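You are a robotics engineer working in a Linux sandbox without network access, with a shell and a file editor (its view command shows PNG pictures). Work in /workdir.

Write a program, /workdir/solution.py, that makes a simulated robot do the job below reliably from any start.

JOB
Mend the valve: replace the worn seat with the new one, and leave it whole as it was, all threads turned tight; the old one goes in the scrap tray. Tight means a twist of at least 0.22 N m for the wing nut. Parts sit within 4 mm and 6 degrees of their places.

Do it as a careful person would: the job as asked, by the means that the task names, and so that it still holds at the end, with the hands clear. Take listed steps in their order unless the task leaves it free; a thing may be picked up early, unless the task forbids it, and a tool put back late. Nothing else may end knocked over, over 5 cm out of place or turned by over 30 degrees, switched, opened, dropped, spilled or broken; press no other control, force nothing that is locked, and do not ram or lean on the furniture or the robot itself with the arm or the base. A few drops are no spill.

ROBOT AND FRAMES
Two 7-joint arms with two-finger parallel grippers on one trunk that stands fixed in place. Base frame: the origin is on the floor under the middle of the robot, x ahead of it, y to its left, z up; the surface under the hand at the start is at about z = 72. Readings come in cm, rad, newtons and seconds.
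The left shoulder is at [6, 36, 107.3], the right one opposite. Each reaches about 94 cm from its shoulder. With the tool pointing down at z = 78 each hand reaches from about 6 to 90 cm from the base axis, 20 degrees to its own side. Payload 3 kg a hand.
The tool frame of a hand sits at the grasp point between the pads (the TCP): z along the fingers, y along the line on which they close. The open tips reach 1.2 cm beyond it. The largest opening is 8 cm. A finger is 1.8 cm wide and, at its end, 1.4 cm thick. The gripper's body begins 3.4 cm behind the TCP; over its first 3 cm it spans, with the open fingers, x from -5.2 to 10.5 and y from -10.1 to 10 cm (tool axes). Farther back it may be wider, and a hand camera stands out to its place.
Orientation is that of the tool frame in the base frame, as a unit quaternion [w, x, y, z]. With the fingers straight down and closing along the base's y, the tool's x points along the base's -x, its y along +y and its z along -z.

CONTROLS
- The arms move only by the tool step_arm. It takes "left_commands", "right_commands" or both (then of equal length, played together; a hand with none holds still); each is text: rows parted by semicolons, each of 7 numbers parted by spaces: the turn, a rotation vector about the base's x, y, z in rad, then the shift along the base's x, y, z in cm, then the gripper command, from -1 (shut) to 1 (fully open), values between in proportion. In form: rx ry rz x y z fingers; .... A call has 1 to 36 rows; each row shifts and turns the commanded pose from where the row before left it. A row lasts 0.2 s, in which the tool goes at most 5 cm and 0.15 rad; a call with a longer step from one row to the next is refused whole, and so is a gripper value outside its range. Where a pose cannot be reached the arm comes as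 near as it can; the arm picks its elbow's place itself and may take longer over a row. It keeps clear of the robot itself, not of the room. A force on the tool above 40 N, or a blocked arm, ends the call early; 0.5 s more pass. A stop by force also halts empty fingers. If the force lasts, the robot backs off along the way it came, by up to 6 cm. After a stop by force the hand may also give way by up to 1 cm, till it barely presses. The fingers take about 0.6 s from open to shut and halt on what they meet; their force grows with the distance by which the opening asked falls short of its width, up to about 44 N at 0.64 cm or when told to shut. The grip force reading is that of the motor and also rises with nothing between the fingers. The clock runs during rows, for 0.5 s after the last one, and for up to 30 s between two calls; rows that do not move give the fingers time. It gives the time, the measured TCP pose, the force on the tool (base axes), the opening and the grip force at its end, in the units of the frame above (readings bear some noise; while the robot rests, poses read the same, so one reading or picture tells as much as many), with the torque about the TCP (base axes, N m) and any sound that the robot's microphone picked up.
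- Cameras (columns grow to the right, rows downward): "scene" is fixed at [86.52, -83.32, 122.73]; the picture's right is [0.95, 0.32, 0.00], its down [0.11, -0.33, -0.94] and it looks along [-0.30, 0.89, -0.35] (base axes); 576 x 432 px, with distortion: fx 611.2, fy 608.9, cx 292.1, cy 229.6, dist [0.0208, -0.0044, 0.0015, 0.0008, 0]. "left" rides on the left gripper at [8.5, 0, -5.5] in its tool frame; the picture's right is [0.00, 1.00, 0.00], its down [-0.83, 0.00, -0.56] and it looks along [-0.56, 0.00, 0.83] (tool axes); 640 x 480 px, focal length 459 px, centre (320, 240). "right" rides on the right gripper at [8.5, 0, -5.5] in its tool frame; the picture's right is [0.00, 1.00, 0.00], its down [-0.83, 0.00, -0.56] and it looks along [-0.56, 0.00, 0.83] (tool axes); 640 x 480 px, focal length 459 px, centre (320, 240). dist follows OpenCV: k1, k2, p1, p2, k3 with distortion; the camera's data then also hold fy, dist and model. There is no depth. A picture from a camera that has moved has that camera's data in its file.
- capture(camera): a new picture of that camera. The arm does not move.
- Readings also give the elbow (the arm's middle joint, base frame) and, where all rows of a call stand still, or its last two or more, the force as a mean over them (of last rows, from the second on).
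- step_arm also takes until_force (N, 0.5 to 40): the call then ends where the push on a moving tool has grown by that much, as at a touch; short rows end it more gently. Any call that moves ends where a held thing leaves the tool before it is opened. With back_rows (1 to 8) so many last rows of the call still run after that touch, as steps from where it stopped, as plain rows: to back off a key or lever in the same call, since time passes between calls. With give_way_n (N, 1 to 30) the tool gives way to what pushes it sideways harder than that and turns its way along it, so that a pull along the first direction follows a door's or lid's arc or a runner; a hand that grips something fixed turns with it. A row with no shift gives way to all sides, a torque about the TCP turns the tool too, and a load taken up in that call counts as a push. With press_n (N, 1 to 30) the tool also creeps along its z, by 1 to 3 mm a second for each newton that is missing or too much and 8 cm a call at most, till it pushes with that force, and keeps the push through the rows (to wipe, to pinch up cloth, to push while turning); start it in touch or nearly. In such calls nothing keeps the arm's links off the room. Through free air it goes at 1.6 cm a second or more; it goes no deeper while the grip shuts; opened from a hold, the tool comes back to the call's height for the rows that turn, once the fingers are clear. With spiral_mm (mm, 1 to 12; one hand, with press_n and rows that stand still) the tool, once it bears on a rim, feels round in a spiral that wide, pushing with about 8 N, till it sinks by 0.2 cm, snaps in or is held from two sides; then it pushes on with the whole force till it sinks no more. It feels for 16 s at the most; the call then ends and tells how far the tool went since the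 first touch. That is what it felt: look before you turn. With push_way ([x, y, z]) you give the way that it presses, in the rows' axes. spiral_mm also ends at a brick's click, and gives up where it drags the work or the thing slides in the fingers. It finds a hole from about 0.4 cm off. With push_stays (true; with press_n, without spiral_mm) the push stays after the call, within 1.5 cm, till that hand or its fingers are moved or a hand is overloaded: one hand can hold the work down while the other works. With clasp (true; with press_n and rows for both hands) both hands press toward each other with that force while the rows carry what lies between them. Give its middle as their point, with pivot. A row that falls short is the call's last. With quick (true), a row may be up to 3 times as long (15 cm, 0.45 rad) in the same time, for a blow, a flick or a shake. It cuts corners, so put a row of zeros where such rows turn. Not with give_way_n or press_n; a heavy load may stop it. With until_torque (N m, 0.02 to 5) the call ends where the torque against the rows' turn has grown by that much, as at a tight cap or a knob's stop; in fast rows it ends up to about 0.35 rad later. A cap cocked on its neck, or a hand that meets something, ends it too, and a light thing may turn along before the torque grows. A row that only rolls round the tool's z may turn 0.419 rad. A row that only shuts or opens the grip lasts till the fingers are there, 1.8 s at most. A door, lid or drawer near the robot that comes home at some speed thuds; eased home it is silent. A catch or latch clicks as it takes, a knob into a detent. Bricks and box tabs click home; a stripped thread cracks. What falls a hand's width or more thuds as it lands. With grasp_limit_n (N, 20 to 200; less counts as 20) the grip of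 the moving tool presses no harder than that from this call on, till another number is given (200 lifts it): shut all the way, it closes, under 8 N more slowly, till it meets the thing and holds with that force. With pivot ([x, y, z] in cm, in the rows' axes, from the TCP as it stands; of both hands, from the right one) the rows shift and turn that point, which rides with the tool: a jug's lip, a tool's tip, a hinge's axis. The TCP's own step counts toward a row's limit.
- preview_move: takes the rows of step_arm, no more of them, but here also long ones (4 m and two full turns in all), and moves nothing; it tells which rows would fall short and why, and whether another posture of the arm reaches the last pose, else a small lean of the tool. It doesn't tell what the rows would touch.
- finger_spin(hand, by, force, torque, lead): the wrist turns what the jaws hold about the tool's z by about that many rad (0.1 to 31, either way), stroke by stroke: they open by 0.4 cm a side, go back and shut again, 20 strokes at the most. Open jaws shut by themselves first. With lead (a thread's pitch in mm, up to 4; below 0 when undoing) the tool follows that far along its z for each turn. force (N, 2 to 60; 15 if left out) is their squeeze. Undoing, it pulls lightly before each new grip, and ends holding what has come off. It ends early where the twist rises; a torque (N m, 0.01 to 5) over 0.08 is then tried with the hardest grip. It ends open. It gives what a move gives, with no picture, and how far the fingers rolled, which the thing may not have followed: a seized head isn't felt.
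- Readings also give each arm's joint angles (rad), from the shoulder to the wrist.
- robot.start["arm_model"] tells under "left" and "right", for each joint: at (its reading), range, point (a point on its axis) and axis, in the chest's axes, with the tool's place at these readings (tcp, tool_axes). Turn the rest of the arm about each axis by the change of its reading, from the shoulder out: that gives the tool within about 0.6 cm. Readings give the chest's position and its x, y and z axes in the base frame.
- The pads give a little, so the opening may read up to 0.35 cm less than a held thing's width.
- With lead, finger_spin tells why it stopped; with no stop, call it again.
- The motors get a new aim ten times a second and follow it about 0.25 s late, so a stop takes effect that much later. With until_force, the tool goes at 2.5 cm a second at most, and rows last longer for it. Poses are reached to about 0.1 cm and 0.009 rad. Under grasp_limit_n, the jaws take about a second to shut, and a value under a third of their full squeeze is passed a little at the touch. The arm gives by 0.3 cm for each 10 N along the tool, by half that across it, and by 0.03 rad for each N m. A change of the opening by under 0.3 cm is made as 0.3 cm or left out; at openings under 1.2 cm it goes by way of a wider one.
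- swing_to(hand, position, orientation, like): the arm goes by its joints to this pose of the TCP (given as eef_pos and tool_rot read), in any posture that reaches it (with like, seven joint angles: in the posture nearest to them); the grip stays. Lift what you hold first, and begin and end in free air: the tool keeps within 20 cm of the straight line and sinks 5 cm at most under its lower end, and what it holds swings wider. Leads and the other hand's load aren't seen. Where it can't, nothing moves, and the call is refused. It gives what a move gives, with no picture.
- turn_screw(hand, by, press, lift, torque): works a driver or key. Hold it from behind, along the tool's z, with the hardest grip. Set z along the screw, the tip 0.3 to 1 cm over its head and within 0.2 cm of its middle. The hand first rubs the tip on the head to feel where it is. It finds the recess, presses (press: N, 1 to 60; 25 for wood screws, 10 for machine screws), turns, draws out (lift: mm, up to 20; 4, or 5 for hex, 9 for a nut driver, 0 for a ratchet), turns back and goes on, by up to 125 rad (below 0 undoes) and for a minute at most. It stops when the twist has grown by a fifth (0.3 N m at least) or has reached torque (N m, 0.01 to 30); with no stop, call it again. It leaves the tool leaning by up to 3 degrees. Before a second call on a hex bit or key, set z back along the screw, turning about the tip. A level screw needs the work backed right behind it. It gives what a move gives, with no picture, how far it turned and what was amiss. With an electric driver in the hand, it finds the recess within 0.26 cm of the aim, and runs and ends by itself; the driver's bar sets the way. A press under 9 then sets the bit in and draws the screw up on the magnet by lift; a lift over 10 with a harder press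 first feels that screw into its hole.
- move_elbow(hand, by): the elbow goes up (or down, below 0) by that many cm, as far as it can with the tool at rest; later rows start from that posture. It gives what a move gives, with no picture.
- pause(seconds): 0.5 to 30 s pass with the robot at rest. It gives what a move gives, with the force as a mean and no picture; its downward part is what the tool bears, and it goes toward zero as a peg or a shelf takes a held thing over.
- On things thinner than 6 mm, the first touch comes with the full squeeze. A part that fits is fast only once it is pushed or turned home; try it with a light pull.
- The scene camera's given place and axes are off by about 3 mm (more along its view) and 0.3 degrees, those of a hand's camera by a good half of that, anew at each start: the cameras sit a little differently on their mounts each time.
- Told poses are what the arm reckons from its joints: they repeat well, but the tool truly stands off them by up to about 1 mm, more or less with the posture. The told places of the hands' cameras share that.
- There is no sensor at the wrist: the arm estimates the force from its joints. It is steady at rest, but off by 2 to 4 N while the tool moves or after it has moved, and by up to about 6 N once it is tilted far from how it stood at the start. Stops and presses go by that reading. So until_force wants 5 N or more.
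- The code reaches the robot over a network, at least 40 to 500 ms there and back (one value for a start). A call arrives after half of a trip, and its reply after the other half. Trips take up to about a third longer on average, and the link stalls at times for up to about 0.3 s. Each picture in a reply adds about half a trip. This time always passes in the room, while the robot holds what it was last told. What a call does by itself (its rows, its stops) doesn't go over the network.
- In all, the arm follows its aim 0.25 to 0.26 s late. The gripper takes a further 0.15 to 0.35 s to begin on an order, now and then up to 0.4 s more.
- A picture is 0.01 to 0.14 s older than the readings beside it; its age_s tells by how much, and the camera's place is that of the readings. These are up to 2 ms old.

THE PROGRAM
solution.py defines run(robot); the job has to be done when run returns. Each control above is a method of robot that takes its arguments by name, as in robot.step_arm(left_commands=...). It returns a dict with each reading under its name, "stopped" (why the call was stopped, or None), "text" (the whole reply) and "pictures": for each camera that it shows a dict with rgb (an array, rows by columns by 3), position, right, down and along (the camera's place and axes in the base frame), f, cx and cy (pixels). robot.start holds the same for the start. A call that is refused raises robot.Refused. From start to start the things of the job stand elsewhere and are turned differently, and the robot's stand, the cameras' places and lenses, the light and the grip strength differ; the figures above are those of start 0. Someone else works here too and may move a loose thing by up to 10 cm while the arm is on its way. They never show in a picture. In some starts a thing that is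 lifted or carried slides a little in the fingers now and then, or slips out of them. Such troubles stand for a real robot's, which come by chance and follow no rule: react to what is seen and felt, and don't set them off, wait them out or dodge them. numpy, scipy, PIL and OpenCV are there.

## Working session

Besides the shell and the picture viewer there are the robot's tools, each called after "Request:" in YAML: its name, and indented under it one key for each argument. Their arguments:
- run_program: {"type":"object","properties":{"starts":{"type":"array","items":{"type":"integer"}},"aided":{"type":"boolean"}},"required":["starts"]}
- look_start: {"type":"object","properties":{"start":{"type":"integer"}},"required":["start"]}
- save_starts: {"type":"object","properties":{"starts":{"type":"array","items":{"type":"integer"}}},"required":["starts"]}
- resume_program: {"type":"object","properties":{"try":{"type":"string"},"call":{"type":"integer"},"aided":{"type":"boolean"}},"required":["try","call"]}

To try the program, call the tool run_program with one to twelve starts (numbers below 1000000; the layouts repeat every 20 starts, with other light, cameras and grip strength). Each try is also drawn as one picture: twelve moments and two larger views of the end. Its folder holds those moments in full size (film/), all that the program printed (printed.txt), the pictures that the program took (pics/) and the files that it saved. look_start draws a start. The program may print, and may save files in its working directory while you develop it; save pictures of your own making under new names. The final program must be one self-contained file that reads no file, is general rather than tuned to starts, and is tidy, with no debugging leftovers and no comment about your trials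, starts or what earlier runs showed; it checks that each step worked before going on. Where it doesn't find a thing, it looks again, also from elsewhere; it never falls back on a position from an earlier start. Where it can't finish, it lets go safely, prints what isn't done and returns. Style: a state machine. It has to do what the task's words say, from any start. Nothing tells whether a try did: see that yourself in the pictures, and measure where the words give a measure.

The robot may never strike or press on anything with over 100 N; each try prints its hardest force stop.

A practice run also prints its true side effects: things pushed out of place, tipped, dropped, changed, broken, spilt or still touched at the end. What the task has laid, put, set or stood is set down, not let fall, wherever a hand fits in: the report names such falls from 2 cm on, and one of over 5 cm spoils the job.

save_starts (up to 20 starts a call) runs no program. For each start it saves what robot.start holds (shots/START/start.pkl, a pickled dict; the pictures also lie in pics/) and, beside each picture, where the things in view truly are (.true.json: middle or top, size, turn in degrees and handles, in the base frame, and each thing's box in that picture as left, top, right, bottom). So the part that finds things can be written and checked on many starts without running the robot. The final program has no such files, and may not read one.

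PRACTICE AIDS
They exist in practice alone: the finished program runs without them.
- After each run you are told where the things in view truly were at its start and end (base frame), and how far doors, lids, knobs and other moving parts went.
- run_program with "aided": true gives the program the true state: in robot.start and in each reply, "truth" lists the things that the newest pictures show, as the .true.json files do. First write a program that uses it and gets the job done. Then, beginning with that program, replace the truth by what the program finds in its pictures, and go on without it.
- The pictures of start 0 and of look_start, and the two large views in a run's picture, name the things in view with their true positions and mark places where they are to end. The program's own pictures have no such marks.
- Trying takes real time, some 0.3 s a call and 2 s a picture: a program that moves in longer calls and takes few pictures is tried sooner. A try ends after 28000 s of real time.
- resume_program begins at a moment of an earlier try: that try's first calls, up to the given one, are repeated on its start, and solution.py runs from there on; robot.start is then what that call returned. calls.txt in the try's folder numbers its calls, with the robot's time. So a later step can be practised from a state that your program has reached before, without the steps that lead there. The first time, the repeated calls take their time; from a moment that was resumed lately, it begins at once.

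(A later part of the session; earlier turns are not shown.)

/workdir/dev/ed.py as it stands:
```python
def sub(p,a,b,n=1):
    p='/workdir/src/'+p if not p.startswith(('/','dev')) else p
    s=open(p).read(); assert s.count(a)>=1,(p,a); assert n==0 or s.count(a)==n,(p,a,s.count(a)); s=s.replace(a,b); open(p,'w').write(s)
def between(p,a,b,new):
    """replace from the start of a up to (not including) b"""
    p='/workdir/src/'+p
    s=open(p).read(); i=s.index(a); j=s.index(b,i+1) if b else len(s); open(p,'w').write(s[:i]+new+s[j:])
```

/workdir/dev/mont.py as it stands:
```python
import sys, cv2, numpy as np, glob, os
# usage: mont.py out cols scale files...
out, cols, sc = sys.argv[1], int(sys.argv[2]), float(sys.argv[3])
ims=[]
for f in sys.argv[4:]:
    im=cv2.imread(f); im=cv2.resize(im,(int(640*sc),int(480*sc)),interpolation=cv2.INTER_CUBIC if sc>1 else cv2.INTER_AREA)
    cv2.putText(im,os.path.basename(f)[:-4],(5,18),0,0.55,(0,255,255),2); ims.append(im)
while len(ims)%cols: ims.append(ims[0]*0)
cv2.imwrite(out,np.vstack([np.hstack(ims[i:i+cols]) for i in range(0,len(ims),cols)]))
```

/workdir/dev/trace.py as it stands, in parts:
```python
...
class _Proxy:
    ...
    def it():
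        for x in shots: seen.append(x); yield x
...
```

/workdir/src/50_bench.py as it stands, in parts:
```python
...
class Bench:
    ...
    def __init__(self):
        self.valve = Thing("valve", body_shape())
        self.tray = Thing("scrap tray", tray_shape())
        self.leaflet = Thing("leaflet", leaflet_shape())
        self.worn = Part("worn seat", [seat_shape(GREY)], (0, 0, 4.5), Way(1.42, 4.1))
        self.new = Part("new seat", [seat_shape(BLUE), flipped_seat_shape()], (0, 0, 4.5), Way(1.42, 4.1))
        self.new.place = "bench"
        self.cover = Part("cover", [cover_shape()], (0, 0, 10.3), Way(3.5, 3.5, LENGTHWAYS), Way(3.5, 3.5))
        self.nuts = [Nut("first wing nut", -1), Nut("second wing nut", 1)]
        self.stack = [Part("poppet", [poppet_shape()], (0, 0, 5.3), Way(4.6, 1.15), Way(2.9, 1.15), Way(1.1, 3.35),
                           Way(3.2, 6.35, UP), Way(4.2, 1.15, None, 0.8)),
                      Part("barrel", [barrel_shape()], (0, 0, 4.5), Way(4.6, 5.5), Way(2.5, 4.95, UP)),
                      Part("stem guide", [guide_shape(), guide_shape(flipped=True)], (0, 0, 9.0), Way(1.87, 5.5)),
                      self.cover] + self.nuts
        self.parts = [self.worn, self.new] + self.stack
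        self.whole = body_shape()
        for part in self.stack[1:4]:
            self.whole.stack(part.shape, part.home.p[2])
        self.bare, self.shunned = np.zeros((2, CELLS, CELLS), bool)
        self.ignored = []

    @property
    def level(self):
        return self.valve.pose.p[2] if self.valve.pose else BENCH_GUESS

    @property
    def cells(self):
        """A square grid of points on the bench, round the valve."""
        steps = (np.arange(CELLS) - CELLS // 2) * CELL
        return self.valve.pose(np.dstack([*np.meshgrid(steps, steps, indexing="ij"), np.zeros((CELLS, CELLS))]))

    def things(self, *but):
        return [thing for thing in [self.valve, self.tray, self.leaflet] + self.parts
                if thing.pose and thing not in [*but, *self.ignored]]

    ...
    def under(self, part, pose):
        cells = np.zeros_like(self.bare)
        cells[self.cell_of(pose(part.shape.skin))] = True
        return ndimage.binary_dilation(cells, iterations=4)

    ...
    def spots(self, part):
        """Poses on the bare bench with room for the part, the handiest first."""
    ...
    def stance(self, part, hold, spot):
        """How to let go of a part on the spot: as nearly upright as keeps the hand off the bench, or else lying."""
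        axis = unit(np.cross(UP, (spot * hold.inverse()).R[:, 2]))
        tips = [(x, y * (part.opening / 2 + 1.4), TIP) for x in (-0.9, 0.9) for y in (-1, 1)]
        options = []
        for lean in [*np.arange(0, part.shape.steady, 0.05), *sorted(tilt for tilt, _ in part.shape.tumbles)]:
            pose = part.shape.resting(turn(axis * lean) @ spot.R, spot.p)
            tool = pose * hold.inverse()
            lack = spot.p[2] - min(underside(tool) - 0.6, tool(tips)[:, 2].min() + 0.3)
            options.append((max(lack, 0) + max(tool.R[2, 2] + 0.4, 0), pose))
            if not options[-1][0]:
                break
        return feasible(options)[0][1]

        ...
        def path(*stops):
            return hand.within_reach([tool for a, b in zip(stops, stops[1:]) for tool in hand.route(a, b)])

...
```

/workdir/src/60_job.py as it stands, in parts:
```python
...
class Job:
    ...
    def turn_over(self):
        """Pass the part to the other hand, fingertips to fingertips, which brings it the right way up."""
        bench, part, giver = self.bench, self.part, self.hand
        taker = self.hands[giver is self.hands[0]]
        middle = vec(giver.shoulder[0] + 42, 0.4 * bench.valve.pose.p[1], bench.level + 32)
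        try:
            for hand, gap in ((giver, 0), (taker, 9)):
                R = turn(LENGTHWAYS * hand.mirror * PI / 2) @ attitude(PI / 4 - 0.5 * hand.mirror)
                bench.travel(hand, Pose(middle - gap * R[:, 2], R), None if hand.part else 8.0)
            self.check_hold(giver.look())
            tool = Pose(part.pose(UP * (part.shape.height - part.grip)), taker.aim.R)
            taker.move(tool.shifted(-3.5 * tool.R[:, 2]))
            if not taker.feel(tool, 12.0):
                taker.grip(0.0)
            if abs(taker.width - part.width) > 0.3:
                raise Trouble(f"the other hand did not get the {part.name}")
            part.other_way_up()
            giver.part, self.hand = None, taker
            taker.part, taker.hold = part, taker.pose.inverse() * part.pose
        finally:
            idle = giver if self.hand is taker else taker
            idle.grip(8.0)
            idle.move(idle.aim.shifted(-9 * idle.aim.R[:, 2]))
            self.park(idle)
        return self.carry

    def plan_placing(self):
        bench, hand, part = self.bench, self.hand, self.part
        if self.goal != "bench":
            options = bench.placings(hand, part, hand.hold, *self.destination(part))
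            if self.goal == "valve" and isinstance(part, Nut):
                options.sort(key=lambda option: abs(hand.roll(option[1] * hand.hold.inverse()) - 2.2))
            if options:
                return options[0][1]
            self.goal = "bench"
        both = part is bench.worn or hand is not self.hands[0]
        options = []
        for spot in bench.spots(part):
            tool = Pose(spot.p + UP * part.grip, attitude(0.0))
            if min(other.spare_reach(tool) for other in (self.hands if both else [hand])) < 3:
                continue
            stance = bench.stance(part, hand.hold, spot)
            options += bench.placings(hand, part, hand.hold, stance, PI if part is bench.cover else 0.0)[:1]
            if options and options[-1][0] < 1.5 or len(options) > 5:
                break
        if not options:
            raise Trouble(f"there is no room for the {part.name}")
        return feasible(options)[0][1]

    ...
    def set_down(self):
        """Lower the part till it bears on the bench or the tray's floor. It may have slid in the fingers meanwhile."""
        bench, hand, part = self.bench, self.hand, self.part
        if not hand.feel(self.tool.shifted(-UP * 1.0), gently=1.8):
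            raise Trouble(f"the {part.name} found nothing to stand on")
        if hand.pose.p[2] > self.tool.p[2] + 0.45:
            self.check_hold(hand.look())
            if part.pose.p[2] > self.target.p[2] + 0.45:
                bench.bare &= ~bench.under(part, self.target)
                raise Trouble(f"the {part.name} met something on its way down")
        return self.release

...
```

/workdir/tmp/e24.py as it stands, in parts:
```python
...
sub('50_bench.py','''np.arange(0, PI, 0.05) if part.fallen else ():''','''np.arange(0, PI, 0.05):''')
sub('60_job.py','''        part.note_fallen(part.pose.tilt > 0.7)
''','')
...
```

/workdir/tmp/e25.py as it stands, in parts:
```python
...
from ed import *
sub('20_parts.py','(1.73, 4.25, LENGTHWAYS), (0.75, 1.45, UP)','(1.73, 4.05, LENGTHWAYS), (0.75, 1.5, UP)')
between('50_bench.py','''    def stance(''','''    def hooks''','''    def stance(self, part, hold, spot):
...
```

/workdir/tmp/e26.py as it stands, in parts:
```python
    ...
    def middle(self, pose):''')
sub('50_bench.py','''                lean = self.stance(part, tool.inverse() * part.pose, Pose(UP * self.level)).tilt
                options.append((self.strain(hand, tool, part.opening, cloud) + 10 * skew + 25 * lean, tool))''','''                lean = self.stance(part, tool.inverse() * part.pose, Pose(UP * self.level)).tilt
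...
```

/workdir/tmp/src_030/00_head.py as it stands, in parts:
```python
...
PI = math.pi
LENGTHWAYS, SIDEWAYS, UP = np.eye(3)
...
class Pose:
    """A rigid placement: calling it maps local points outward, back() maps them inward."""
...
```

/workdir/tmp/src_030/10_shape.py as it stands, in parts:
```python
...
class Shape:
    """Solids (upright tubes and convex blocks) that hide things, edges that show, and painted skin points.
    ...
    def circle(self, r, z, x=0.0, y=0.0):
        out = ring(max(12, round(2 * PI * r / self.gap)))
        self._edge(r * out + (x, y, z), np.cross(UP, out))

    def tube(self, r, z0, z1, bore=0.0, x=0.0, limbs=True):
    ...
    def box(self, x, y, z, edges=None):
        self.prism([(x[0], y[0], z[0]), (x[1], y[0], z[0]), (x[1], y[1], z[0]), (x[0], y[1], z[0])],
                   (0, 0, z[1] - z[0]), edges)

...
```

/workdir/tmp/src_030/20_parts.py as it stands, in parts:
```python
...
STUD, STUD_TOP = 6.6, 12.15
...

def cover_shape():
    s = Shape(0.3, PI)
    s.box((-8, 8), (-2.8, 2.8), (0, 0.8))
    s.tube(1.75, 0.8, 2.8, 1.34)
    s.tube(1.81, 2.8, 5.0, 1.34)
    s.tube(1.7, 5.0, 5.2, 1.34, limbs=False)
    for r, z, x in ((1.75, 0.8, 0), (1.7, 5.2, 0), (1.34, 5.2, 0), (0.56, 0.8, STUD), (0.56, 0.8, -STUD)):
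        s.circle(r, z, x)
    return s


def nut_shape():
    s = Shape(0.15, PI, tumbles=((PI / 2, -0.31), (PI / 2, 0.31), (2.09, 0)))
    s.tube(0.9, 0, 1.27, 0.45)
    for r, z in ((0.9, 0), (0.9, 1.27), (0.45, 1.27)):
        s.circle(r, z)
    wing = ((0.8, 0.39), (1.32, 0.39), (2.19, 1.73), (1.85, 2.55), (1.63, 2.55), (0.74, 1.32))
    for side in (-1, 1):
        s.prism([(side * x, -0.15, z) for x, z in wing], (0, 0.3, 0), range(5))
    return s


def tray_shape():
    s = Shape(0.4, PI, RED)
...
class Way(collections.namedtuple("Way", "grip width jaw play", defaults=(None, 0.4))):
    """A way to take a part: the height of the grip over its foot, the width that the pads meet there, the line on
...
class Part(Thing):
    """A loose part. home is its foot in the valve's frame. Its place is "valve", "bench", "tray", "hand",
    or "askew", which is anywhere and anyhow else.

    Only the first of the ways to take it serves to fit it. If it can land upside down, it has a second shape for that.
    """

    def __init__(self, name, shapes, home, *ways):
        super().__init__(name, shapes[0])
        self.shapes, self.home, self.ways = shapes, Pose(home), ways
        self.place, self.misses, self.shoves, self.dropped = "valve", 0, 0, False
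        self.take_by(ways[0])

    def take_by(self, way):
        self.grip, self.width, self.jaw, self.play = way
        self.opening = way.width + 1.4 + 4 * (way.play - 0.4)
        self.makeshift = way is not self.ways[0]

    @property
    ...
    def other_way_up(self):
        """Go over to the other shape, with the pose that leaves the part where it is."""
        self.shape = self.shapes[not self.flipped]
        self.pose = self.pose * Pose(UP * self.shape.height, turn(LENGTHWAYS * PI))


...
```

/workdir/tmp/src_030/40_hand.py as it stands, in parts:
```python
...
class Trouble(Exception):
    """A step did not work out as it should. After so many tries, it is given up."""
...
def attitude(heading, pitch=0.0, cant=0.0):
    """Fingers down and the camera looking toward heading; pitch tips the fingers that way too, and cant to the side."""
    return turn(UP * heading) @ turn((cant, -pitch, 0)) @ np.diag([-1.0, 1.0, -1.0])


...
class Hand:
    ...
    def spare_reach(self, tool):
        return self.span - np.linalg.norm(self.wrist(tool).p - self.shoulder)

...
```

```bash
cd /workdir && tail -n 90 runs/031_start44/trace.txt | cut -c1-230
```

```text
== c469 t986 set_down second wing nut bench
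      c470 t989 r n29 f6 p[81.73,-41.14,74.12] err[0.05,0.03,0.0] roll0.89 w1.58 F[-1,3,1] M0.27 STOP
    hold c471 second wing nut 0.45 [1.83,0.06,0.52] d[0.05,0.02,0.0] rot[0.1,0.6,1.1] [([66.0,-13.6,84.3],-171.0,0),([81.8,-41.8,74.0],-174.0,92)]
Trouble: the second wing nut met something on its way down.
== c471 t989 back_off second wing nut bench
      c472 t992 r n7 f20 p[81.69,-41.17,77.1] err[0.01,-0.0,-0.02] roll0.90 w1.58 F[-2,1,-2] M0.07
== c472 t992 carry second wing nut bench
      c473 t997 r n16  p[47.8,-19.92,79.97] err[-0.03,-0.06,-0.03] roll0.32 w1.58 F[-1,1,-1] M0.04
    hold c474 second wing nut 0.48 [1.79,0.03,0.53] d[-0.04,-0.04,0.02] rot[-0.1,-1.2,-1.0] [([66.0,-13.6,84.3],-171.0,0),([47.8,-20.5,79.8],179.0,91)]
    clutter 0
      c475 t999 r n1  p[47.8,-19.86,79.92] err[-0.02,0.03,-0.07] roll0.29 w1.58 F[-1,1,0] M0.16
== c475 t999 set_down second wing nut bench
      c476 t1002 r n29 f6 p[47.84,-19.9,74.1] err[0.02,-0.01,0.0] roll0.26 w1.58 F[-2,2,0] M0.29 STOP
    hold c477 second wing nut 0.47 [1.81,0.02,0.57] d[0.02,-0.0,0.04] rot[-0.0,0.3,-0.3] [([66.0,-13.6,84.3],-171.0,0),([47.8,-20.5,74.0],176.0,92)]
Trouble: the second wing nut met something on its way down.
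== c477 t1002 back_off second wing nut bench
      c478 t1005 r n7 f20 p[47.82,-19.87,77.1] err[0.0,0.02,0.0] roll0.27 w1.58 F[-1,1,-2] M0.18
== c478 t1005 carry second wing nut bench
      c479 t1007 r n4  p[54.27,-28.25,80.03] err[-0.01,0.08,0.0] roll0.36 w1.58 F[-2,1,1] M0.23
    hold c480 second wing nut 0.51 [1.83,-0.02,0.6] d[0.02,-0.04,0.03] rot[0.1,2.0,-1.2] [([66.0,-13.6,84.3],-171.0,0),([54.2,-28.9,79.8],169.0,92)]
    clutter 0
      c481 t1009 r n1  p[54.27,-28.28,80.15] err[-0.0,0.03,0.03] roll0.36 w1.58 F[-1,1,0] M0.19
== c481 t1009 set_down second wing nut bench
      c482 t1013 r n28 f6 p[54.34,-28.31,74.11] err[0.07,-0.0,-0.0] roll0.34 w1.58 F[-1,0,1] M0.24 STOP
    hold c483 second wing nut 0.45 [1.8,0.0,0.52] d[-0.02,0.02,-0.08] rot[-0.1,-1.9,0.6] [([66.0,-13.6,84.3],-171.0,0),([54.2,-29.0,74.0],172.0,90)]
Trouble: the second wing nut met something on its way down.
== c483 t1013 back_off second wing nut bench
      c484 t1016 r n7 f20 p[54.27,-28.38,77.08] err[-0.0,-0.07,-0.03] roll0.35 w1.58 F[-1,1,-1] M0.05
== c484 t1016 carry second wing nut bench
      c485 t1022 r n26  p[81.45,-34.3,79.88] err[-0.06,-0.15,-0.11] roll-2.23 w1.58 F[-2,2,-1] M0.15
    hold c486 second wing nut 0.42 [1.75,0.0,0.47] d[-0.05,0.0,-0.05] rot[-0.1,0.4,-0.1] [([66.0,-13.6,84.3],-171.0,0),([81.4,-33.6,79.7],1.0,92)]
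    clutter 0
      c487 t1024 r n1  p[81.59,-34.14,79.94] err[0.09,-0.05,-0.03] roll-2.24 w1.58 F[-2,2,-1] M0.10
== c487 t1024 set_down second wing nut bench
      c488 t1028 r n29 f6 p[81.57,-34.14,74.14] err[0.06,-0.04,-0.0] roll-2.22 w1.58 F[0,1,1] M0.14 STOP
    hold c489 second wing nut 0.47 [1.76,-0.02,0.48] d[0.01,-0.02,0.01] rot[0.1,0.4,-0.7] [([66.0,-13.6,84.3],-171.0,0),([81.5,-33.4,74.0],1.0,91)]
Trouble: the second wing nut met something on its way down.
== c489 t1028 back_off second wing nut bench
      c490 t1031 r n7 f20 p[81.6,-34.12,77.08] err[0.09,-0.02,-0.06] roll-2.23 w1.58 F[-2,2,-1] M0.09
== c490 t1031 carry second wing nut bench
      c491 t1033 r n6  p[76.44,-50.7,79.97] err[0.09,0.02,-0.02] roll-1.82 w1.58 F[-2,2,0] M0.12
    hold c492 second wing nut 0.42 [1.73,-0.02,0.52] d[-0.04,-0.0,0.04] rot[-0.0,0.1,0.1] [([66.0,-13.6,84.3],-171.0,0),([76.3,-50.0,79.8],14.0,91)]
    clutter 0
      c493 t1035 r n1  p[76.4,-50.7,80.03] err[0.05,-0.0,-0.01] roll-1.82 w1.58 F[-2,2,0] M0.11
== c493 t1035 set_down second wing nut bench
      c494 t1038 r n28 f6 p[76.41,-50.74,74.14] err[0.06,-0.04,-0.0] roll-1.81 w1.58 F[-2,1,1] M0.14 STOP
    hold c495 second wing nut 0.48 [1.65,-0.03,0.6] d[-0.08,-0.01,0.08] rot[-0.0,1.0,0.2] [([66.0,-13.6,84.3],-171.0,0),([76.2,-50.0,74.0],14.0,91)]
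Trouble: the second wing nut met something on its way down.
== c495 t1038 back_off second wing nut bench
      c496 t1042 r n7 f20 p[76.38,-50.73,77.15] err[0.03,-0.03,0.01] roll-1.82 w1.58 F[-2,2,0] M-0.03
== c496 t1042 carry second wing nut bench
      c497 t1044 r n8  p[62.53,-34.58,80.2] err[-0.1,-0.03,0.04] roll-1.84 w1.62 F[-2,3,-2] M0.18
    hold c498 second wing nut 0.09 [1.65,-0.03,0.6] d[0.0,0.0,0.0] rot[0.0,0.0,0.0] [([66.0,-13.6,84.3],-171.0,0),([62.9,-35.2,79.3],-17.0,112)]
    clutter 0
      c499 t1046 r n1  p[62.66,-34.6,80.16] err[0.03,-0.05,0.0] roll-1.84 w1.58 F[-2,2,-1] M0.13
== c499 t1046 set_down second wing nut bench
      c500 t1049 r n28 f6 p[62.7,-34.58,75.38] err[0.07,-0.02,-0.0] roll-1.82 w1.58 F[-1,2,1] M0.19 STOP
    hold c501 second wing nut 0.12 [1.65,-0.03,0.6] d[0.0,0.0,0.0] rot[0.0,0.0,0.0] [([66.0,-13.6,84.3],-171.0,0),([63.0,-35.2,74.2],-25.0,122)]
Trouble: the second wing nut met something on its way down.
== c501 t1049 back_off second wing nut bench
      c502 t1052 r n7 f20 p[62.63,-34.54,78.38] err[-0.0,0.02,-0.0] roll-1.83 w1.58 F[-2,2,-2] M0.10
== c502 t1052 carry second wing nut bench
      c503 t1055 r n11  p[40.93,-11.38,80.14] err[0.02,-0.03,-0.02] roll-1.67 w1.58 F[-3,0,1] M0.24
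    hold c504 second wing nut 0.10 [1.65,-0.03,0.6] d[0.0,0.0,0.0] rot[0.0,0.0,0.0] [([66.0,-13.6,84.3],-171.0,0),([41.7,-11.6,78.9],19.0,121)]
    clutter 0
      c505 t1057 r n1  p[40.97,-11.39,80.15] err[0.06,-0.04,-0.01] roll-1.67 w1.58 F[-3,1,1] M0.25
== c505 t1057 set_down second wing nut bench
      c506 t1060 r n28 f6 p[41.0,-11.32,75.45] err[0.07,0.04,0.0] roll-1.67 w1.58 F[-2,1,2] M0.12 STOP
    hold c507 second wing nut 0.09 [1.65,-0.03,0.6] d[0.0,0.0,0.0] rot[0.0,0.0,0.0] [([66.0,-13.6,84.3],-171.0,0),([41.8,-11.6,74.2],19.0,121)]
Trouble: the second wing nut met something on its way down.
== c507 t1060 back_off second wing nut bench
      c508 t1063 r n7 f20 p[40.98,-11.38,78.49] err[0.05,-0.02,0.04] roll-1.67 w1.58 F[-1,2,1] M-0.02
== c508 t1063 carry second wing nut bench
      c509 t1066 r n10  p[61.47,10.06,80.12] err[0.0,0.04,-0.04] roll-1.44 w1.58 F[-2,2,0] M0.16
    hold c510 second wing nut 0.12 [1.65,-0.03,0.6] d[0.0,0.0,0.0] rot[0.0,0.0,0.0] [([66.0,-13.6,84.3],-171.0,0),([62.3,10.0,78.9],40.0,121)]
    clutter 0
      c511 t1067 r n1  p[61.5,10.05,80.11] err[0.03,0.03,-0.05] roll-1.43 w1.58 F[-1,2,0] M0.20
== c511 t1067 set_down second wing nut bench
      c512 t1070 r n28 f6 p[61.5,10.06,75.46] err[0.03,0.03,-0.0] roll-1.42 w1.58 F[-1,1,1] M0.29 STOP
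    hold c513 second wing nut 0.14 [1.65,-0.03,0.6] d[0.0,0.0,0.0] rot[0.0,0.0,0.0] [([66.0,-13.6,84.3],-171.0,0),([62.3,10.1,74.2],41.0,121)]
Trouble: the second wing nut met something on its way down.
== c513 t1070 put_down second wing nut bench
      c514 t1072 r n8 f6 p[61.5,10.07,75.46] err[0.03,0.04,-0.0] roll-1.42 w1.58 F[0,2,1] M0.29 STOP
      c515 t1074 r n2  p[61.5,10.08,75.46] err[0.03,0.05,-0.0] roll-1.42 w5.48 F[0,2,0] M0.30
      c516 t1076 r n5 f15 p[61.51,10.08,77.41] err[0.04,0.05,-0.05] roll-1.43 w5.48 F[-2,2,0] M0.01
      c517 t1076 r n2  p[61.5,10.03,82.48] err[0.03,0.0,0.02] roll-1.43 w5.48 F[-2,1,0] M0.04
== c517 t1076 finish second wing nut bench
Not done: the second wing nut met something on its way down; the second wing nut is not in its place; the first wing nut is not tight.
      c518 t1081 r n20  p[40.11,-35.99,109.99] err[0.12,0.02,-0.05] roll-0.79 w5.48 F[-2,3,-1] M0.18
cpu 130 s,clock 1081,calls 518,troubles 15
```

```bash
cd /workdir && grep -n "Made slip\|Found\|Trouble" runs/031_start44/trace.txt | cut -c1-260 | head -40; awk '/== c4[3-6][0-9] /{f=1} f{print} /== c469/{exit}' runs/031_start44/trace.txt | cut -c1-220 | tail -60
```

```text
171:Trouble: the stem guide slipped out of the fingers.
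186:Found: stem guide valve [70.58,-18.45,81.06] yaw-40 tilt0.7 uvz[0.0,-0.1,9.0] cpu4 [70.6,-18.4,82.1] [([70.6,-18.3,82.0],-42.0,0)]
244:Trouble: the poppet slipped out of the fingers.
260:Found: poppet askew [65.67,-10.45,74.1] yaw-79 tilt104.3 uvz[-9.1,2.1,2.1] cpu26 [62.6,-11.1,73.3] [([62.6,-10.8,73.2],88.0,103)]
289:Found: poppet askew [62.14,7.67,72.71] yaw65 tilt44.0 uvz[-24.4,12.4,0.7] cpu4 [64.0,6.4,75.0] [([63.9,6.5,74.9],-118.0,44)]
395:Made slip: barrel to valve at row 0 of 16,foot [-26.5,-15.9,5.6]
398:Trouble: the barrel slipped out of the fingers.
409:Found: barrel bench [40.74,-10.9,72.04] yaw-45 tilt0.0 uvz[-26.4,-15.9,-0.0] cpu1 [40.7,-10.9,74.5] [([40.7,-10.8,74.5],-47.0,0)]
421:Trouble: the barrel slipped out of the fingers.
432:Found: barrel bench [40.66,-10.67,72.04] yaw-45 tilt0.0 uvz[-26.6,-15.7,-0.0] cpu1 [40.7,-10.7,74.5] [([40.7,-10.6,74.5],-49.0,0)]
492:Made slip: cover to valve at row 5 of 17,foot [23.8,-13.3,17.3]
496:Trouble: the cover slipped out of the fingers.
507:Found: cover bench [78.3,-45.18,72.04] yaw39 tilt0.0 uvz[24.4,-13.5,-0.0] cpu1 [78.3,-45.2,74.6] [([78.3,-45.1,74.6],39.0,0)]
592:Made slip: second wing nut to valve at row 2 of 10,foot [17.0,-1.1,10.7]
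596:Trouble: the second wing nut slipped out of the fingers.
607:Found: second wing nut askew [86.92,-34.43,72.94] yaw-85 tilt89.8 uvz[22.9,0.2,0.9] cpu29 [88.2,-34.3,72.9] [([66.0,-13.6,84.3],-171.0,0),([88.1,-34.2,72.9],95.0,90)]
636:Found: second wing nut askew [80.69,-32.84,72.92] yaw176 tilt90.1 uvz[17.3,-3.1,0.9] cpu9 [80.8,-31.6,72.9] [([66.0,-13.6,84.3],-171.0,0),([80.8,-31.5,72.9],176.0,90)]
665:Found: second wing nut askew [81.52,-32.19,72.94] yaw-172 tilt90.6 uvz[17.5,-2.0,0.9] cpu8 [81.3,-30.9,72.9] [([66.0,-13.6,84.3],-171.0,0),([81.3,-30.9,72.9],-172.0,90)]
680:Trouble: the second wing nut sits so in the fingers that the hand lacks room there.
691:Trouble: the second wing nut met something on its way down.
702:Trouble: the second wing nut met something on its way down.
713:Trouble: the second wing nut met something on its way down.
724:Trouble: the second wing nut met something on its way down.
735:Trouble: the second wing nut met something on its way down.
746:Trouble: the second wing nut met something on its way down.
757:Trouble: the second wing nut met something on its way down.
768:Trouble: the second wing nut met something on its way down.
== c436 t915 choose second wing nut bench
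== c436 t915 seek second wing nut bench
      c437 t916 r n3  p[80.53,-35.49,87.81] err[-0.02,0.05,-0.09] roll0.70 w7.99 F[-1,2,-1] M0.16
      c439 t919 r n12  p[83.42,-33.13,87.82] err[0.03,-0.05,-0.08] roll2.25 w7.99 F[-1,0,0] M0.20
    search c440 2 shots 0.35 [80.72,-32.33,72.04] yaw9 tilt0.0
    seek score 0.64
== c440 t919 size_up second wing nut bench
Found: second wing nut askew [80.69,-32.84,72.92] yaw176 tilt90.1 uvz[17.3,-3.1,0.9] cpu9 [80.8,-31.6,72.9] [([66.0,-13.6,84.3],-171.0,0),([80.8,-31.5,72.9],176.0,90)]
== c440 t919 choose second wing nut bench
== c440 t919 locate second wing nut bench
      c441 t932 r n13  p[80.85,-31.15,80.48] err[0.03,-0.03,0.03] roll0.72 w5.41 F[-1,2,0] M0.22
    sight c442 second wing nut 0.59 [80.69,-32.93,72.93] yaw176 tilt90.0 d[0.0,-0.08,0.0] [([66.0,-13.6,84.3],-171.0,0),([80.8,-31.5,72.9],176.0,90)]
      c443 t933 r n1  p[80.83,-31.27,80.45] err[0.01,-0.07,-0.01] roll0.73 w5.41 F[-1,2,-1] M0.17
== c443 t933 grasp second wing nut bench
      c444 t936 r n15 f12 p[80.81,-31.28,73.43] err[-0.01,-0.08,-0.03] roll0.74 w5.41 F[-1,2,1] M0.14
      c445 t938 r n2  p[80.79,-31.29,73.41] err[-0.03,-0.09,-0.05] roll0.74 w3.93 F[0,2,1] M0.15
== c445 t938 lift second wing nut bench
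      c446 t940 r n6 f30 p[80.84,-31.28,75.92] err[0.02,-0.08,-0.04] roll0.73 w3.93 F[-2,2,-1] M0.03
== c446 t940 carry second wing nut bench
      c447 t942 r n4  p[81.24,-30.78,80.36] err[-0.0,-0.1,-0.05] roll0.91 w3.93 F[-1,0,0] M0.05
    hold c448 second wing nut 0.59 [1.72,0.05,0.14] d[0.02,0.05,-0.01] rot[-0.2,-1.1,1.2] [([66.0,-13.6,84.3],-171.0,0),([81.3,-31.1,79.8],-173.0,90)]
    clutter 0
      c449 t944 r n1  p[81.24,-30.64,80.34] err[-0.01,0.0,-0.03] roll0.92 w3.93 F[-1,2,-1] M0.19
== c449 t944 set_down second wing nut bench
      c450 t949 r n28 f6 p[81.3,-30.6,73.4] err[0.05,0.04,0.0] roll0.94 w3.93 F[-2,2,0] M0.24 STOP
== c450 t949 release second wing nut bench
      c451 t950 r n2  p[81.3,-30.6,73.4] err[0.05,0.04,0.0] roll0.94 w5.45 F[-2,2,0] M0.22
      c452 t952 r n5 f15 p[81.25,-30.65,75.36] err[-0.0,-0.01,-0.04] roll0.94 w5.45 F[-1,2,0] M-0.03
      c453 t953 r n2  p[81.24,-30.59,80.41] err[-0.01,0.05,0.01] roll0.92 w5.45 F[-2,2,0] M0.01
== c453 t953 choose second wing nut bench
== c453 t953 seek second wing nut bench
      c454 t954 r n3  p[81.85,-34.93,87.85] err[-0.03,-0.04,-0.05] roll0.92 w7.99 F[-2,2,0] M0.11
      c456 t957 r n12  p[84.16,-31.95,87.83] err[0.04,-0.08,-0.07] roll2.46 w7.99 F[-2,2,0] M0.18
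    search c457 2 shots 0.34 [81.37,-31.38,72.04] yaw131 tilt0.0
    seek score 0.65
== c457 t957 size_up second wing nut bench
Found: second wing nut askew [81.52,-32.19,72.94] yaw-172 tilt90.6 uvz[17.5,-2.0,0.9] cpu8 [81.3,-30.9,72.9] [([66.0,-13.6,84.3],-171.0,0),([81.3,-30.9,72.9],-172.0,90)]
== c457 t957 choose second wing nut bench
== c457 t957 locate second wing nut bench
      c458 t969 r n13  p[81.28,-30.51,80.54] err[0.01,-0.03,0.09] roll0.92 w5.41 F[-1,2,1] M0.19
    sight c459 second wing nut 0.59 [81.5,-32.25,72.93] yaw-172 tilt90.2 d[-0.02,-0.06,-0.0] [([66.0,-13.6,84.3],-171.0,0),([81.3,-30.9,72.9],-172.0,90)]
      c460 t970 r n1  p[81.29,-30.51,80.43] err[0.04,0.03,-0.02] roll0.92 w5.41 F[-1,2,0] M0.25
== c460 t970 grasp second wing nut bench
      c461 t973 r n15 f12 p[81.25,-30.52,73.38] err[0.0,0.02,-0.07] roll0.95 w5.41 F[0,2,1] M0.10
      c462 t975 r n2  p[81.58,-30.64,74.07] err[0.33,-0.1,0.62] roll0.95 w1.58 F[0,1,10] M0.14
== c462 t975 lift second wing nut bench
      c463 t977 r n6 f30 p[81.29,-30.47,75.85] err[0.04,0.07,-0.1] roll0.94 w1.58 F[-2,2,0] M0.22
== c463 t977 carry second wing nut bench
      c464 t978 r n4  p[81.46,-30.78,80.97] err[0.02,0.05,-0.09] roll0.97 w1.58 F[-1,1,-1] M0.11
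    hold c465 second wing nut 0.46 [1.74,0.06,0.57] d[-0.03,0.06,-0.23] rot[-0.0,-21.7,0.4] [([66.0,-13.6,84.3],-171.0,0),([81.5,-31.3,80.5],-131.0,67)]
    clutter 0
Trouble: the second wing nut sits so in the fingers that the hand lacks room there.
== c465 t978 back_off second wing nut bench
      c466 t982 r n7 f20 p[81.45,-30.85,84.0] err[-0.0,-0.04,-0.01] roll0.96 w1.58 F[-3,1,-1] M-0.06
== c466 t982 carry second wing nut bench
      c467 t983 r n4  p[81.67,-41.25,80.18] err[-0.01,-0.04,0.01] roll0.96 w1.58 F[-1,1,0] M0.21
    hold c468 second wing nut 0.51 [1.78,0.04,0.51] d[0.04,-0.02,-0.06] rot[-0.0,-3.6,-1.0] [([66.0,-13.6,84.3],-171.0,0),([81.8,-41.8,80.0],-165.0,88)]
    clutter 0
      c469 t986 r n1  p[81.67,-41.13,79.96] err[-0.01,0.04,-0.03] roll0.91 w1.58 F[-2,1,0] M0.15
== c469 t986 set_down second wing nut bench
```

```bash
cd /workdir && grep -n "Made slip\|Found\|Trouble\|seek score\|search c\|Not done" runs/031_start54/trace.txt | cut -c1-260 | tail -42; ls runs/031_start54 | tail -40 | tr '\n' ' '
```

```text
214:Trouble: no hand can get at the cover.
223:    search c180 2 shots 0.00 None
225:    search c182 1 shots 0.28 [102.52,-6.51,71.97] yaw173 tilt0.0
227:    search c184 1 shots 0.41 [103.37,-22.61,71.98] yaw46 tilt0.0
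229:    search c186 1 shots 0.29 [113.65,-12.52,71.97] yaw48 tilt0.0
231:    search c188 1 shots 0.10 [70.95,22.55,71.97] yaw144 tilt0.0
233:    search c190 1 shots 0.30 [69.55,18.03,71.97] yaw126 tilt0.0
235:    search c192 1 shots 0.17 [68.64,-4.64,71.97] yaw133 tilt0.0
237:    search c194 1 shots 0.16 [71.56,-8.2,71.97] yaw133 tilt0.0
239:    search c196 1 shots 0.34 [105.82,-20.19,71.97] yaw43 tilt0.0
242:    seek score 0.62
244:Found: cover askew [93.25,-26.32,76.32] yaw-135 tilt74.3 uvz[31.7,0.4,4.4] cpu285 [95.0,-28.1,77.0] [([63.2,-17.3,74.6],-43.0,180)]
248:Trouble: no hand can get at the cover.
255:    search c205 2 shots 0.44 [99.3,-33.77,71.97] yaw47 tilt0.0
257:    search c207 1 shots 0.47 [98.89,-33.15,71.97] yaw46 tilt0.0
259:    search c209 1 shots 0.52 [104.95,-39.72,71.98] yaw46 tilt0.0
261:    search c211 1 shots 0.46 [100.01,-35.07,71.97] yaw43 tilt0.0
263:    search c213 1 shots 0.42 [117.76,-31.58,71.97] yaw130 tilt0.0
265:    search c215 1 shots 0.13 [89.96,-1.05,71.97] yaw130 tilt0.0
267:    search c217 1 shots 0.37 [85.46,-40.57,71.97] yaw47 tilt0.0
269:    search c219 1 shots 0.40 [79.35,-39.33,71.97] yaw46 tilt0.0
271:    search c221 1 shots 0.46 [99.58,-33.9,71.97] yaw47 tilt0.0
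274:    seek score 0.61
276:Found: cover askew [112.34,-31.79,77.29] yaw129 tilt129.9 uvz[49.1,10.0,5.3] cpu348 [114.0,-30.7,75.6] [([63.2,-17.3,74.6],-43.0,180)]
280:Trouble: no hand can get at the cover.
287:    search c230 2 shots 0.44 [107.12,-26.72,71.97] yaw46 tilt0.0
288:    seek score 0.74
290:Found: cover askew [111.97,-28.62,76.68] yaw132 tilt131.5 uvz[46.6,11.9,4.7] cpu158 [113.5,-27.4,75.0] [([63.2,-17.3,74.6],-43.0,180)]
294:Trouble: no hand can get at the cover.
301:    search c235 2 shots 0.47 [107.18,-26.84,71.97] yaw45 tilt0.0
302:    seek score 0.74
304:Found: cover askew [112.0,-28.62,76.75] yaw132 tilt133.0 uvz[46.6,12.0,4.8] cpu143 [113.5,-27.4,75.0] [([63.2,-17.3,74.6],-43.0,180)]
308:Trouble: no hand can get at the cover.
315:    search c240 2 shots 0.47 [99.66,-34.51,71.97] yaw47 tilt0.0
316:    seek score 0.74
318:Found: cover askew [112.05,-28.59,76.75] yaw132 tilt133.0 uvz[46.7,12.0,4.8] cpu147 [113.5,-27.4,75.0] [([63.2,-17.3,74.6],-43.0,180)]
322:Trouble: no hand can get at the cover.
329:    search c245 2 shots 0.47 [107.2,-26.82,71.97] yaw45 tilt0.0
330:    seek score 0.74
332:Found: cover askew [112.07,-28.58,76.74] yaw132 tilt133.0 uvz[46.7,12.1,4.8] cpu152 [113.5,-27.4,75.0] [([63.2,-17.3,74.6],-43.0,180)]
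336:Trouble: no hand can get at the cover.
341:Not done: no hand can get at the cover; the new seat is not in its place; the cover is not in its place; the first wing nut is not in its place; the second wing nut is not in its place; the worn seat is not in the scrap tray.
ov034_c169.jpg ov035_c173.jpg ov036_c173.jpg ov037_c182.jpg ov038_c184.jpg ov039_c186.jpg ov040_c188.jpg ov041_c190.jpg ov042_c192.jpg ov043_c194.jpg ov044_c196.jpg ov045_c200.jpg ov046_c200.jpg ov047_c205.jpg ov048_c207.jpg ov049_c209.jpg ov050_c211.jpg ov051_c213.jpg ov052_c215.jpg ov053_c217.jpg ov054_c219.jpg ov055_c221.jpg ov056_c225.jpg ov057_c225.jpg ov058_c230.jpg ov059_c230.jpg ov060_c230.jpg ov061_c235.jpg ov062_c235.jpg ov063_c235.jpg ov064_c240.jpg ov065_c240.jpg ov066_c240.jpg ov067_c245.jpg ov068_c245.jpg ov069_c245.jpg pics printed.txt solution.py trace.txt 
```

```bash
cd /workdir && grep -n "Made slip\|Found\|Trouble\|seek score\|search c\|Not done" runs/031_start54/trace.txt | cut -c1-260 | head -32; ls runs/031_start54/ov0[12]*; cd runs/031_start54 && python3 ../../dev/mont.py ../../tmp/m.jpg 3 0.8 $(ls ov*.jpg | sed -n '19,24p') ov045_c200.jpg ov059_c230.jpg ov060_c230.jpg
```

```text
2:    search c0 1 shots 0.66 [69.93,-3.94,72.01] yaw135 tilt0.0
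9:    search c9 1 shots 0.67 [70.6,-4.19,72.01] yaw135 tilt0.0
10:    search c9 1 shots 0.01 [52.47,10.04,71.95] yaw115 tilt0.0
11:    search c9 1 shots 0.01 [52.1,7.46,71.95] yaw102 tilt0.0
12:    search c9 1 shots 0.87 [49.29,10.85,71.95] yaw114 tilt0.0
13:    search c9 1 shots 0.89 [59.0,-9.5,71.95] yaw0 tilt0.0
143:Made slip: cover to bench at row 0 of 13,foot [0.0,0.0,14.3]
146:Trouble: the cover slipped out of the fingers.
154:    search c124 2 shots 0.37 [64.93,-20.36,71.97] yaw137 tilt0.0
156:    search c126 1 shots 0.22 [70.19,-6.74,71.97] yaw137 tilt0.0
158:    search c128 1 shots 0.33 [58.75,-18.52,71.97] yaw138 tilt0.0
160:    search c130 1 shots 0.17 [72.02,-10.69,71.97] yaw45 tilt0.0
162:    search c132 1 shots 0.32 [73.93,11.75,71.97] yaw125 tilt0.0
164:    search c134 1 shots 0.21 [63.67,-2.09,71.97] yaw42 tilt0.0
166:    search c136 1 shots 0.42 [70.88,-15.64,71.97] yaw136 tilt0.0
168:    search c138 1 shots 0.39 [63.76,-16.93,71.97] yaw138 tilt0.0
170:    search c140 1 shots 0.26 [62.83,-17.21,71.97] yaw137 tilt0.0
173:    seek score 0.19
175:Found: cover askew [77.68,1.74,78.57] yaw-5 tilt51.7 uvz[0.9,9.2,6.6] cpu370 [79.4,2.9,80.2] [([63.2,-17.3,74.6],-43.0,180)]
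180:Trouble: the cover is not where it was.
189:    search c153 2 shots 0.03 [75.44,15.39,71.97] yaw66 tilt0.0
191:    search c155 1 shots 0.11 [71.47,-10.14,71.97] yaw46 tilt0.0
193:    search c157 1 shots 0.33 [80.52,2.35,71.97] yaw125 tilt0.0
195:    search c159 1 shots 0.29 [110.27,-15.85,71.97] yaw48 tilt0.0
197:    search c161 1 shots 0.12 [97.5,2.14,71.97] yaw7 tilt0.0
199:    search c163 1 shots 0.20 [66.33,22.79,71.97] yaw125 tilt0.0
201:    search c165 1 shots 0.17 [52.93,9.98,71.97] yaw24 tilt0.0
203:    search c167 1 shots 0.48 [64.23,-18.79,71.97] yaw137 tilt0.0
205:    search c169 1 shots 0.13 [71.47,-11.25,71.97] yaw46 tilt0.0
208:    seek score 0.08
210:Found: cover askew [80.41,5.71,75.13] yaw-53 tilt63.1 uvz[0.0,14.0,3.2] cpu350 [82.3,7.0,76.3] [([63.2,-17.3,74.6],-43.0,180)]
214:Trouble: no hand can get at the cover.
runs/031_start54/ov010_c64.jpg
runs/031_start54/ov011_c102.jpg
runs/031_start54/ov012_c108.jpg
runs/031_start54/ov013_c110.jpg
runs/031_start54/ov014_c124.jpg
runs/031_start54/ov015_c126.jpg
runs/031_start54/ov016_c128.jpg
runs/031_start54/ov017_c130.jpg
runs/031_start54/ov018_c132.jpg
runs/031_start54/ov019_c134.jpg
runs/031_start54/ov020_c136.jpg
runs/031_start54/ov021_c138.jpg
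runs/031_start54/ov022_c140.jpg
runs/031_start54/ov023_c144.jpg
runs/031_start54/ov024_c144.jpg
runs/031_start54/ov025_c146.jpg
runs/031_start54/ov026_c153.jpg
runs/031_start54/ov027_c155.jpg
runs/031_start54/ov028_c157.jpg
runs/031_start54/ov029_c159.jpg
```

View /workdir/tmp/m.jpg

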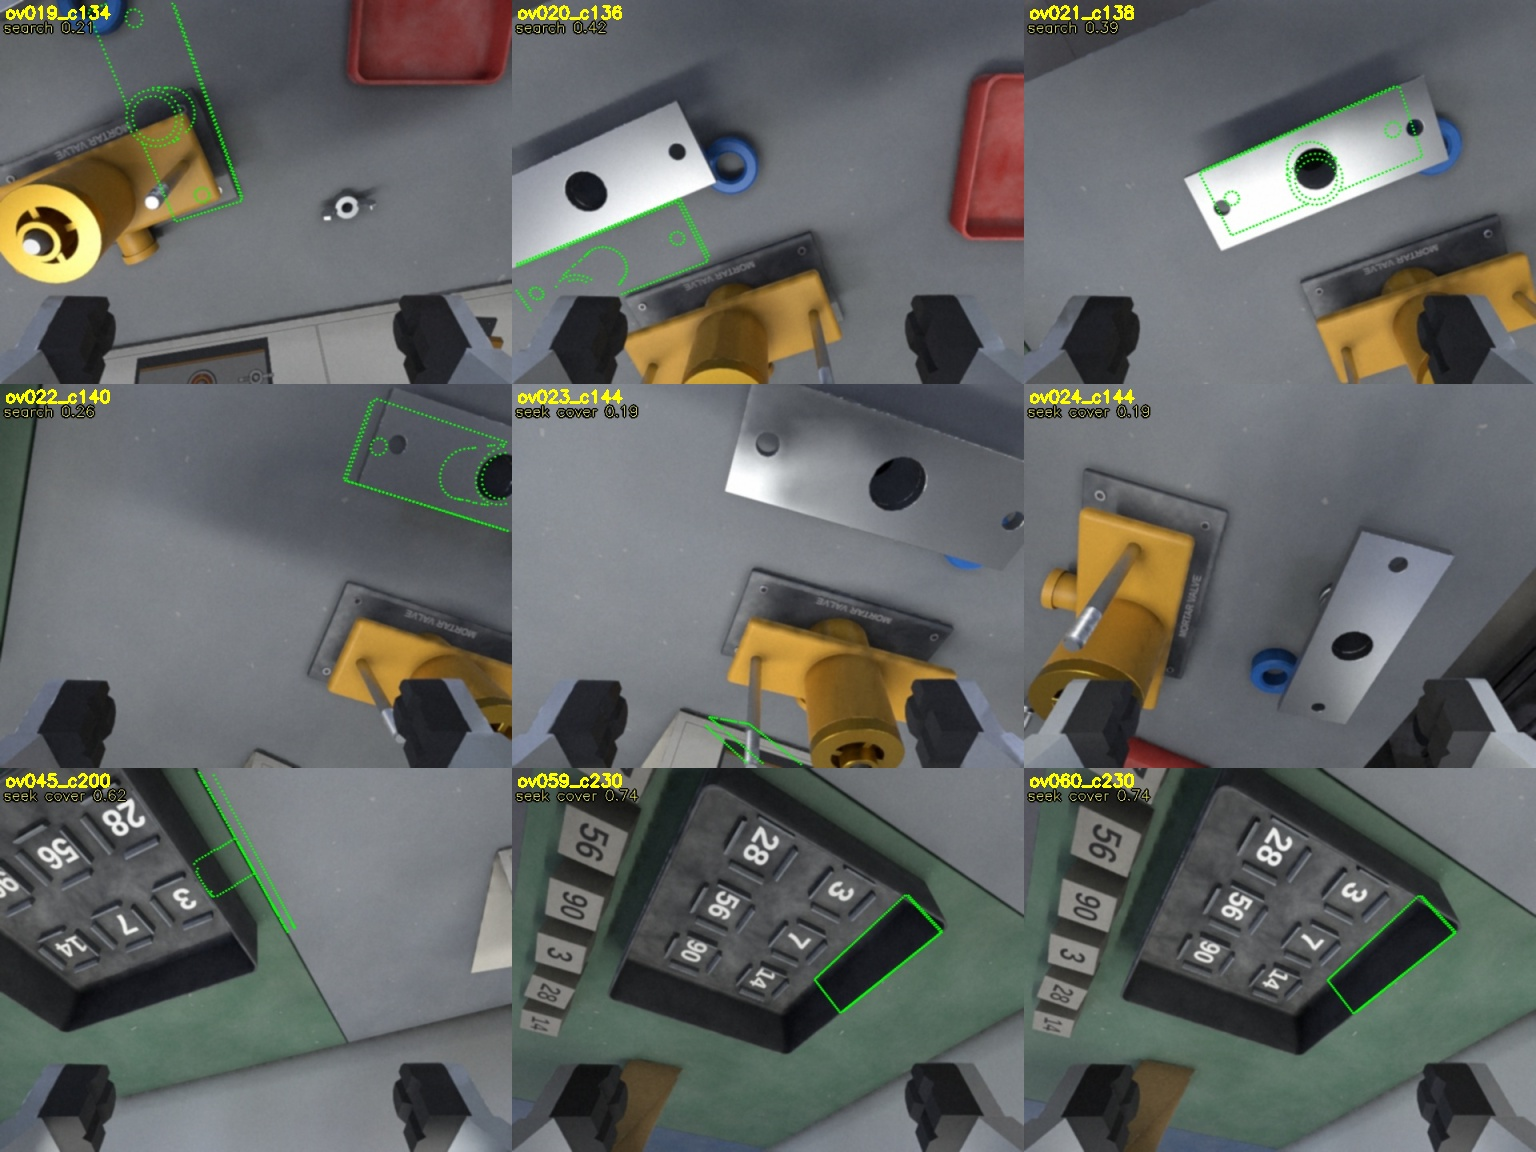

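```bash
cd /workdir && cat > tmp/e1.py <<'EOF'
import sys; sys.path.insert(0,'dev')
from ed import *
between('20_parts.py', 'def cover_shape():', 'def nut_shape():', '''def cover_shape():
    s = Shape(0.3, PI, tumbles=((PI, 0),))
    s.box((-8, 8), (-2.8, 2.8), (0, 0.8))
    s.tube(1.75, 0.8, 2.8, 1.34)
    s.tube(1.81, 2.8, 5.0, 1.34)
    s.tube(1.7, 5.0, 5.2, 1.34, limbs=False)
    for r, z in ((1.34, 0), (1.75, 0.8), (1.7, 5.2), (1.34, 5.2)):
        s.circle(r, z)
    for z, side in itertools.product((0, 0.8), (-1, 1)):
        s.circle(0.56, z, side * STUD)
    return s


def flipped_cover_shape():
    s = Shape(0.3, PI)
    s.tube(1.78, 0, 4.4, 1.34)
    s.box((-8, 8), (-2.8, 2.8), (4.4, 5.2))
    for r, x in ((1.34, 0), (0.56, STUD), (0.56, -STUD)):
        s.circle(r, 5.2, x)
    return s


''')
sub('20_parts.py', '''    Only the first of the ways to take it serves to fit it. If it can land upside down, it has a second shape for that.
    """

    def __init__(self, name, shapes, home, *ways):
        super().__init__(name, shapes[0])
        self.shapes, self.home, self.ways = shapes, Pose(home), ways
''', '''    Only the first of the ways to take it serves to fit it. If it can land upside down, it has a second shape for that,
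    and may have a way of its own to be taken then.
    """

    def __init__(self, name, shapes, home, *ways, flipped_way=None):
        super().__init__(name, shapes[0])
        self.shapes, self.home = shapes, Pose(home)
        self.upright_ways, self.flipped_ways = ways, (flipped_way,) if flipped_way else ways
''')
sub('20_parts.py', '''    @property
    def fallen(self):''', '''    @property
    def ways(self):
        return self.flipped_ways if self.flipped else self.upright_ways

    @property
    def fallen(self):''')
sub('50_bench.py', '''        self.cover = Part("cover", [cover_shape()], (0, 0, 10.3), Way(3.5, 3.5, LENGTHWAYS), Way(3.5, 3.5))
''', '''        self.cover = Part("cover", [cover_shape(), flipped_cover_shape()], (0, 0, 10.3),
                          Way(3.5, 3.5, LENGTHWAYS), Way(3.5, 3.5), flipped_way=Way(4.8, 5.5, SIDEWAYS))
''')
sub('50_bench.py', '''*sorted(tilt for tilt, _ in part.shape.tumbles)]:''', '''*sorted(tilt for tilt, _ in part.shape.tumbles if tilt < PI)]:''')
sub('60_job.py', '''        taker = self.hands[giver is self.hands[0]]
''', '''        taker, way = self.hands[giver is self.hands[0]], part.upright_ways[0]
''')
sub('60_job.py', '''(part.shape.height - part.grip)), taker.aim.R)''', '''(part.shape.height - way.grip)), taker.aim.R)''')
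sub('60_job.py', '''            if abs(taker.width - part.width) > 0.3:
                raise Trouble(f"the other hand did not get the {part.name}")
            part.other_way_up()
''', '''            if abs(taker.width - way.width) > 0.3:
                raise Trouble(f"the other hand did not get the {part.name}")
            part.other_way_up()
            part.take_by(way)
''')
sub('60_job.py', '''        both = part is bench.worn or hand is not self.hands[0]
        options = []
        for spot in bench.spots(part):
            tool = Pose(spot.p + UP * part.grip, attitude(0.0))
            if min(other.spare_reach(tool) for other in (self.hands if both else [hand])) < 3:
                continue
''', '''        takers = self.hands if part is bench.worn or hand is not self.hands[0] else [hand]
        lying = bench.stance(part, hand.hold, Pose(UP * bench.level)).tilt > part.shape.steady
        options = []
        for spot in bench.spots(part):
            tool = Pose(spot.p + UP * part.grip, attitude(0.0))
            if min(taker.spare_reach(tool) for taker in takers) < (12 if lying else 3):
                continue
''')
sub('60_job.py', '''        """Lower the part till it bears on the bench or the tray's floor. It may have slid in the fingers meanwhile."""
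''', '''        """Lower the part till it bears on the bench or the tray's floor.

        If it bears too early at a second spot as well, it has slid in the fingers and hangs lower than it seems.
        """
''')
sub('60_job.py', '''            if part.pose.p[2] > self.target.p[2] + 0.45:
                bench.bare &= ~bench.under(part, self.target)
''', '''            if part.pose.p[2] > self.target.p[2] + (3.0 if self.detours else 0.45):
                self.detours += 1
                bench.bare &= ~bench.under(part, self.target)
''')
EOF
cat dev/ed.py dev/res.py; python3 tmp/e1.py && grep -n "^== c.* choose" runs/031_start54/trace.txt | sed -n 1,8p;  grep -n "^== c.* choose\|Made slip\|Trouble" runs/031_start49/trace.txt | sed -n 1,12p
```

```text
def sub(p,a,b,n=1):
    p='/workdir/src/'+p if not p.startswith(('/','dev')) else p
    s=open(p).read(); assert s.count(a)>=1,(p,a); assert n==0 or s.count(a)==n,(p,a,s.count(a)); s=s.replace(a,b); open(p,'w').write(s)
def between(p,a,b,new):
    """replace from the start of a up to (not including) b"""
    p='/workdir/src/'+p
    s=open(p).read(); i=s.index(a); j=s.index(b,i+1) if b else len(s); open(p,'w').write(s[:i]+new+s[j:])
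import pickle,sys
d=pickle.load(open('runs/%s/log.pkl'%sys.argv[1],'rb'))['states']
c=max(k for k in d if k<=int(sys.argv[2])); print('resume at',c,file=sys.stderr); print('RESUME=%r'%d[c])
20:== c15 t31 choose  
77:== c62 t147 choose second wing nut bench
132:== c108 t263 choose first wing nut bench
150:== c120 t287 choose cover bench
176:== c144 t365 choose cover bench
185:== c149 t402 choose cover bench
211:== c173 t494 choose cover bench
219:== c176 t528 choose cover bench
19:== c15 t28 choose  
65:Made slip: second wing nut to bench at row 2 of 8,foot [4.6,-4.9,16.3]
69:Trouble: the second wing nut slipped out of the fingers.
73:== c60 t139 choose second wing nut bench
81:== c64 t144 choose second wing nut bench
94:Trouble: the second wing nut slipped out of the fingers.
98:== c74 t194 choose second wing nut bench
106:== c78 t198 choose second wing nut bench
124:Trouble: the second wing nut met something on its way down.
135:Trouble: the second wing nut met something on its way down.
146:Trouble: the second wing nut met something on its way down.
157:Trouble: the second wing nut met something on its way down.
```

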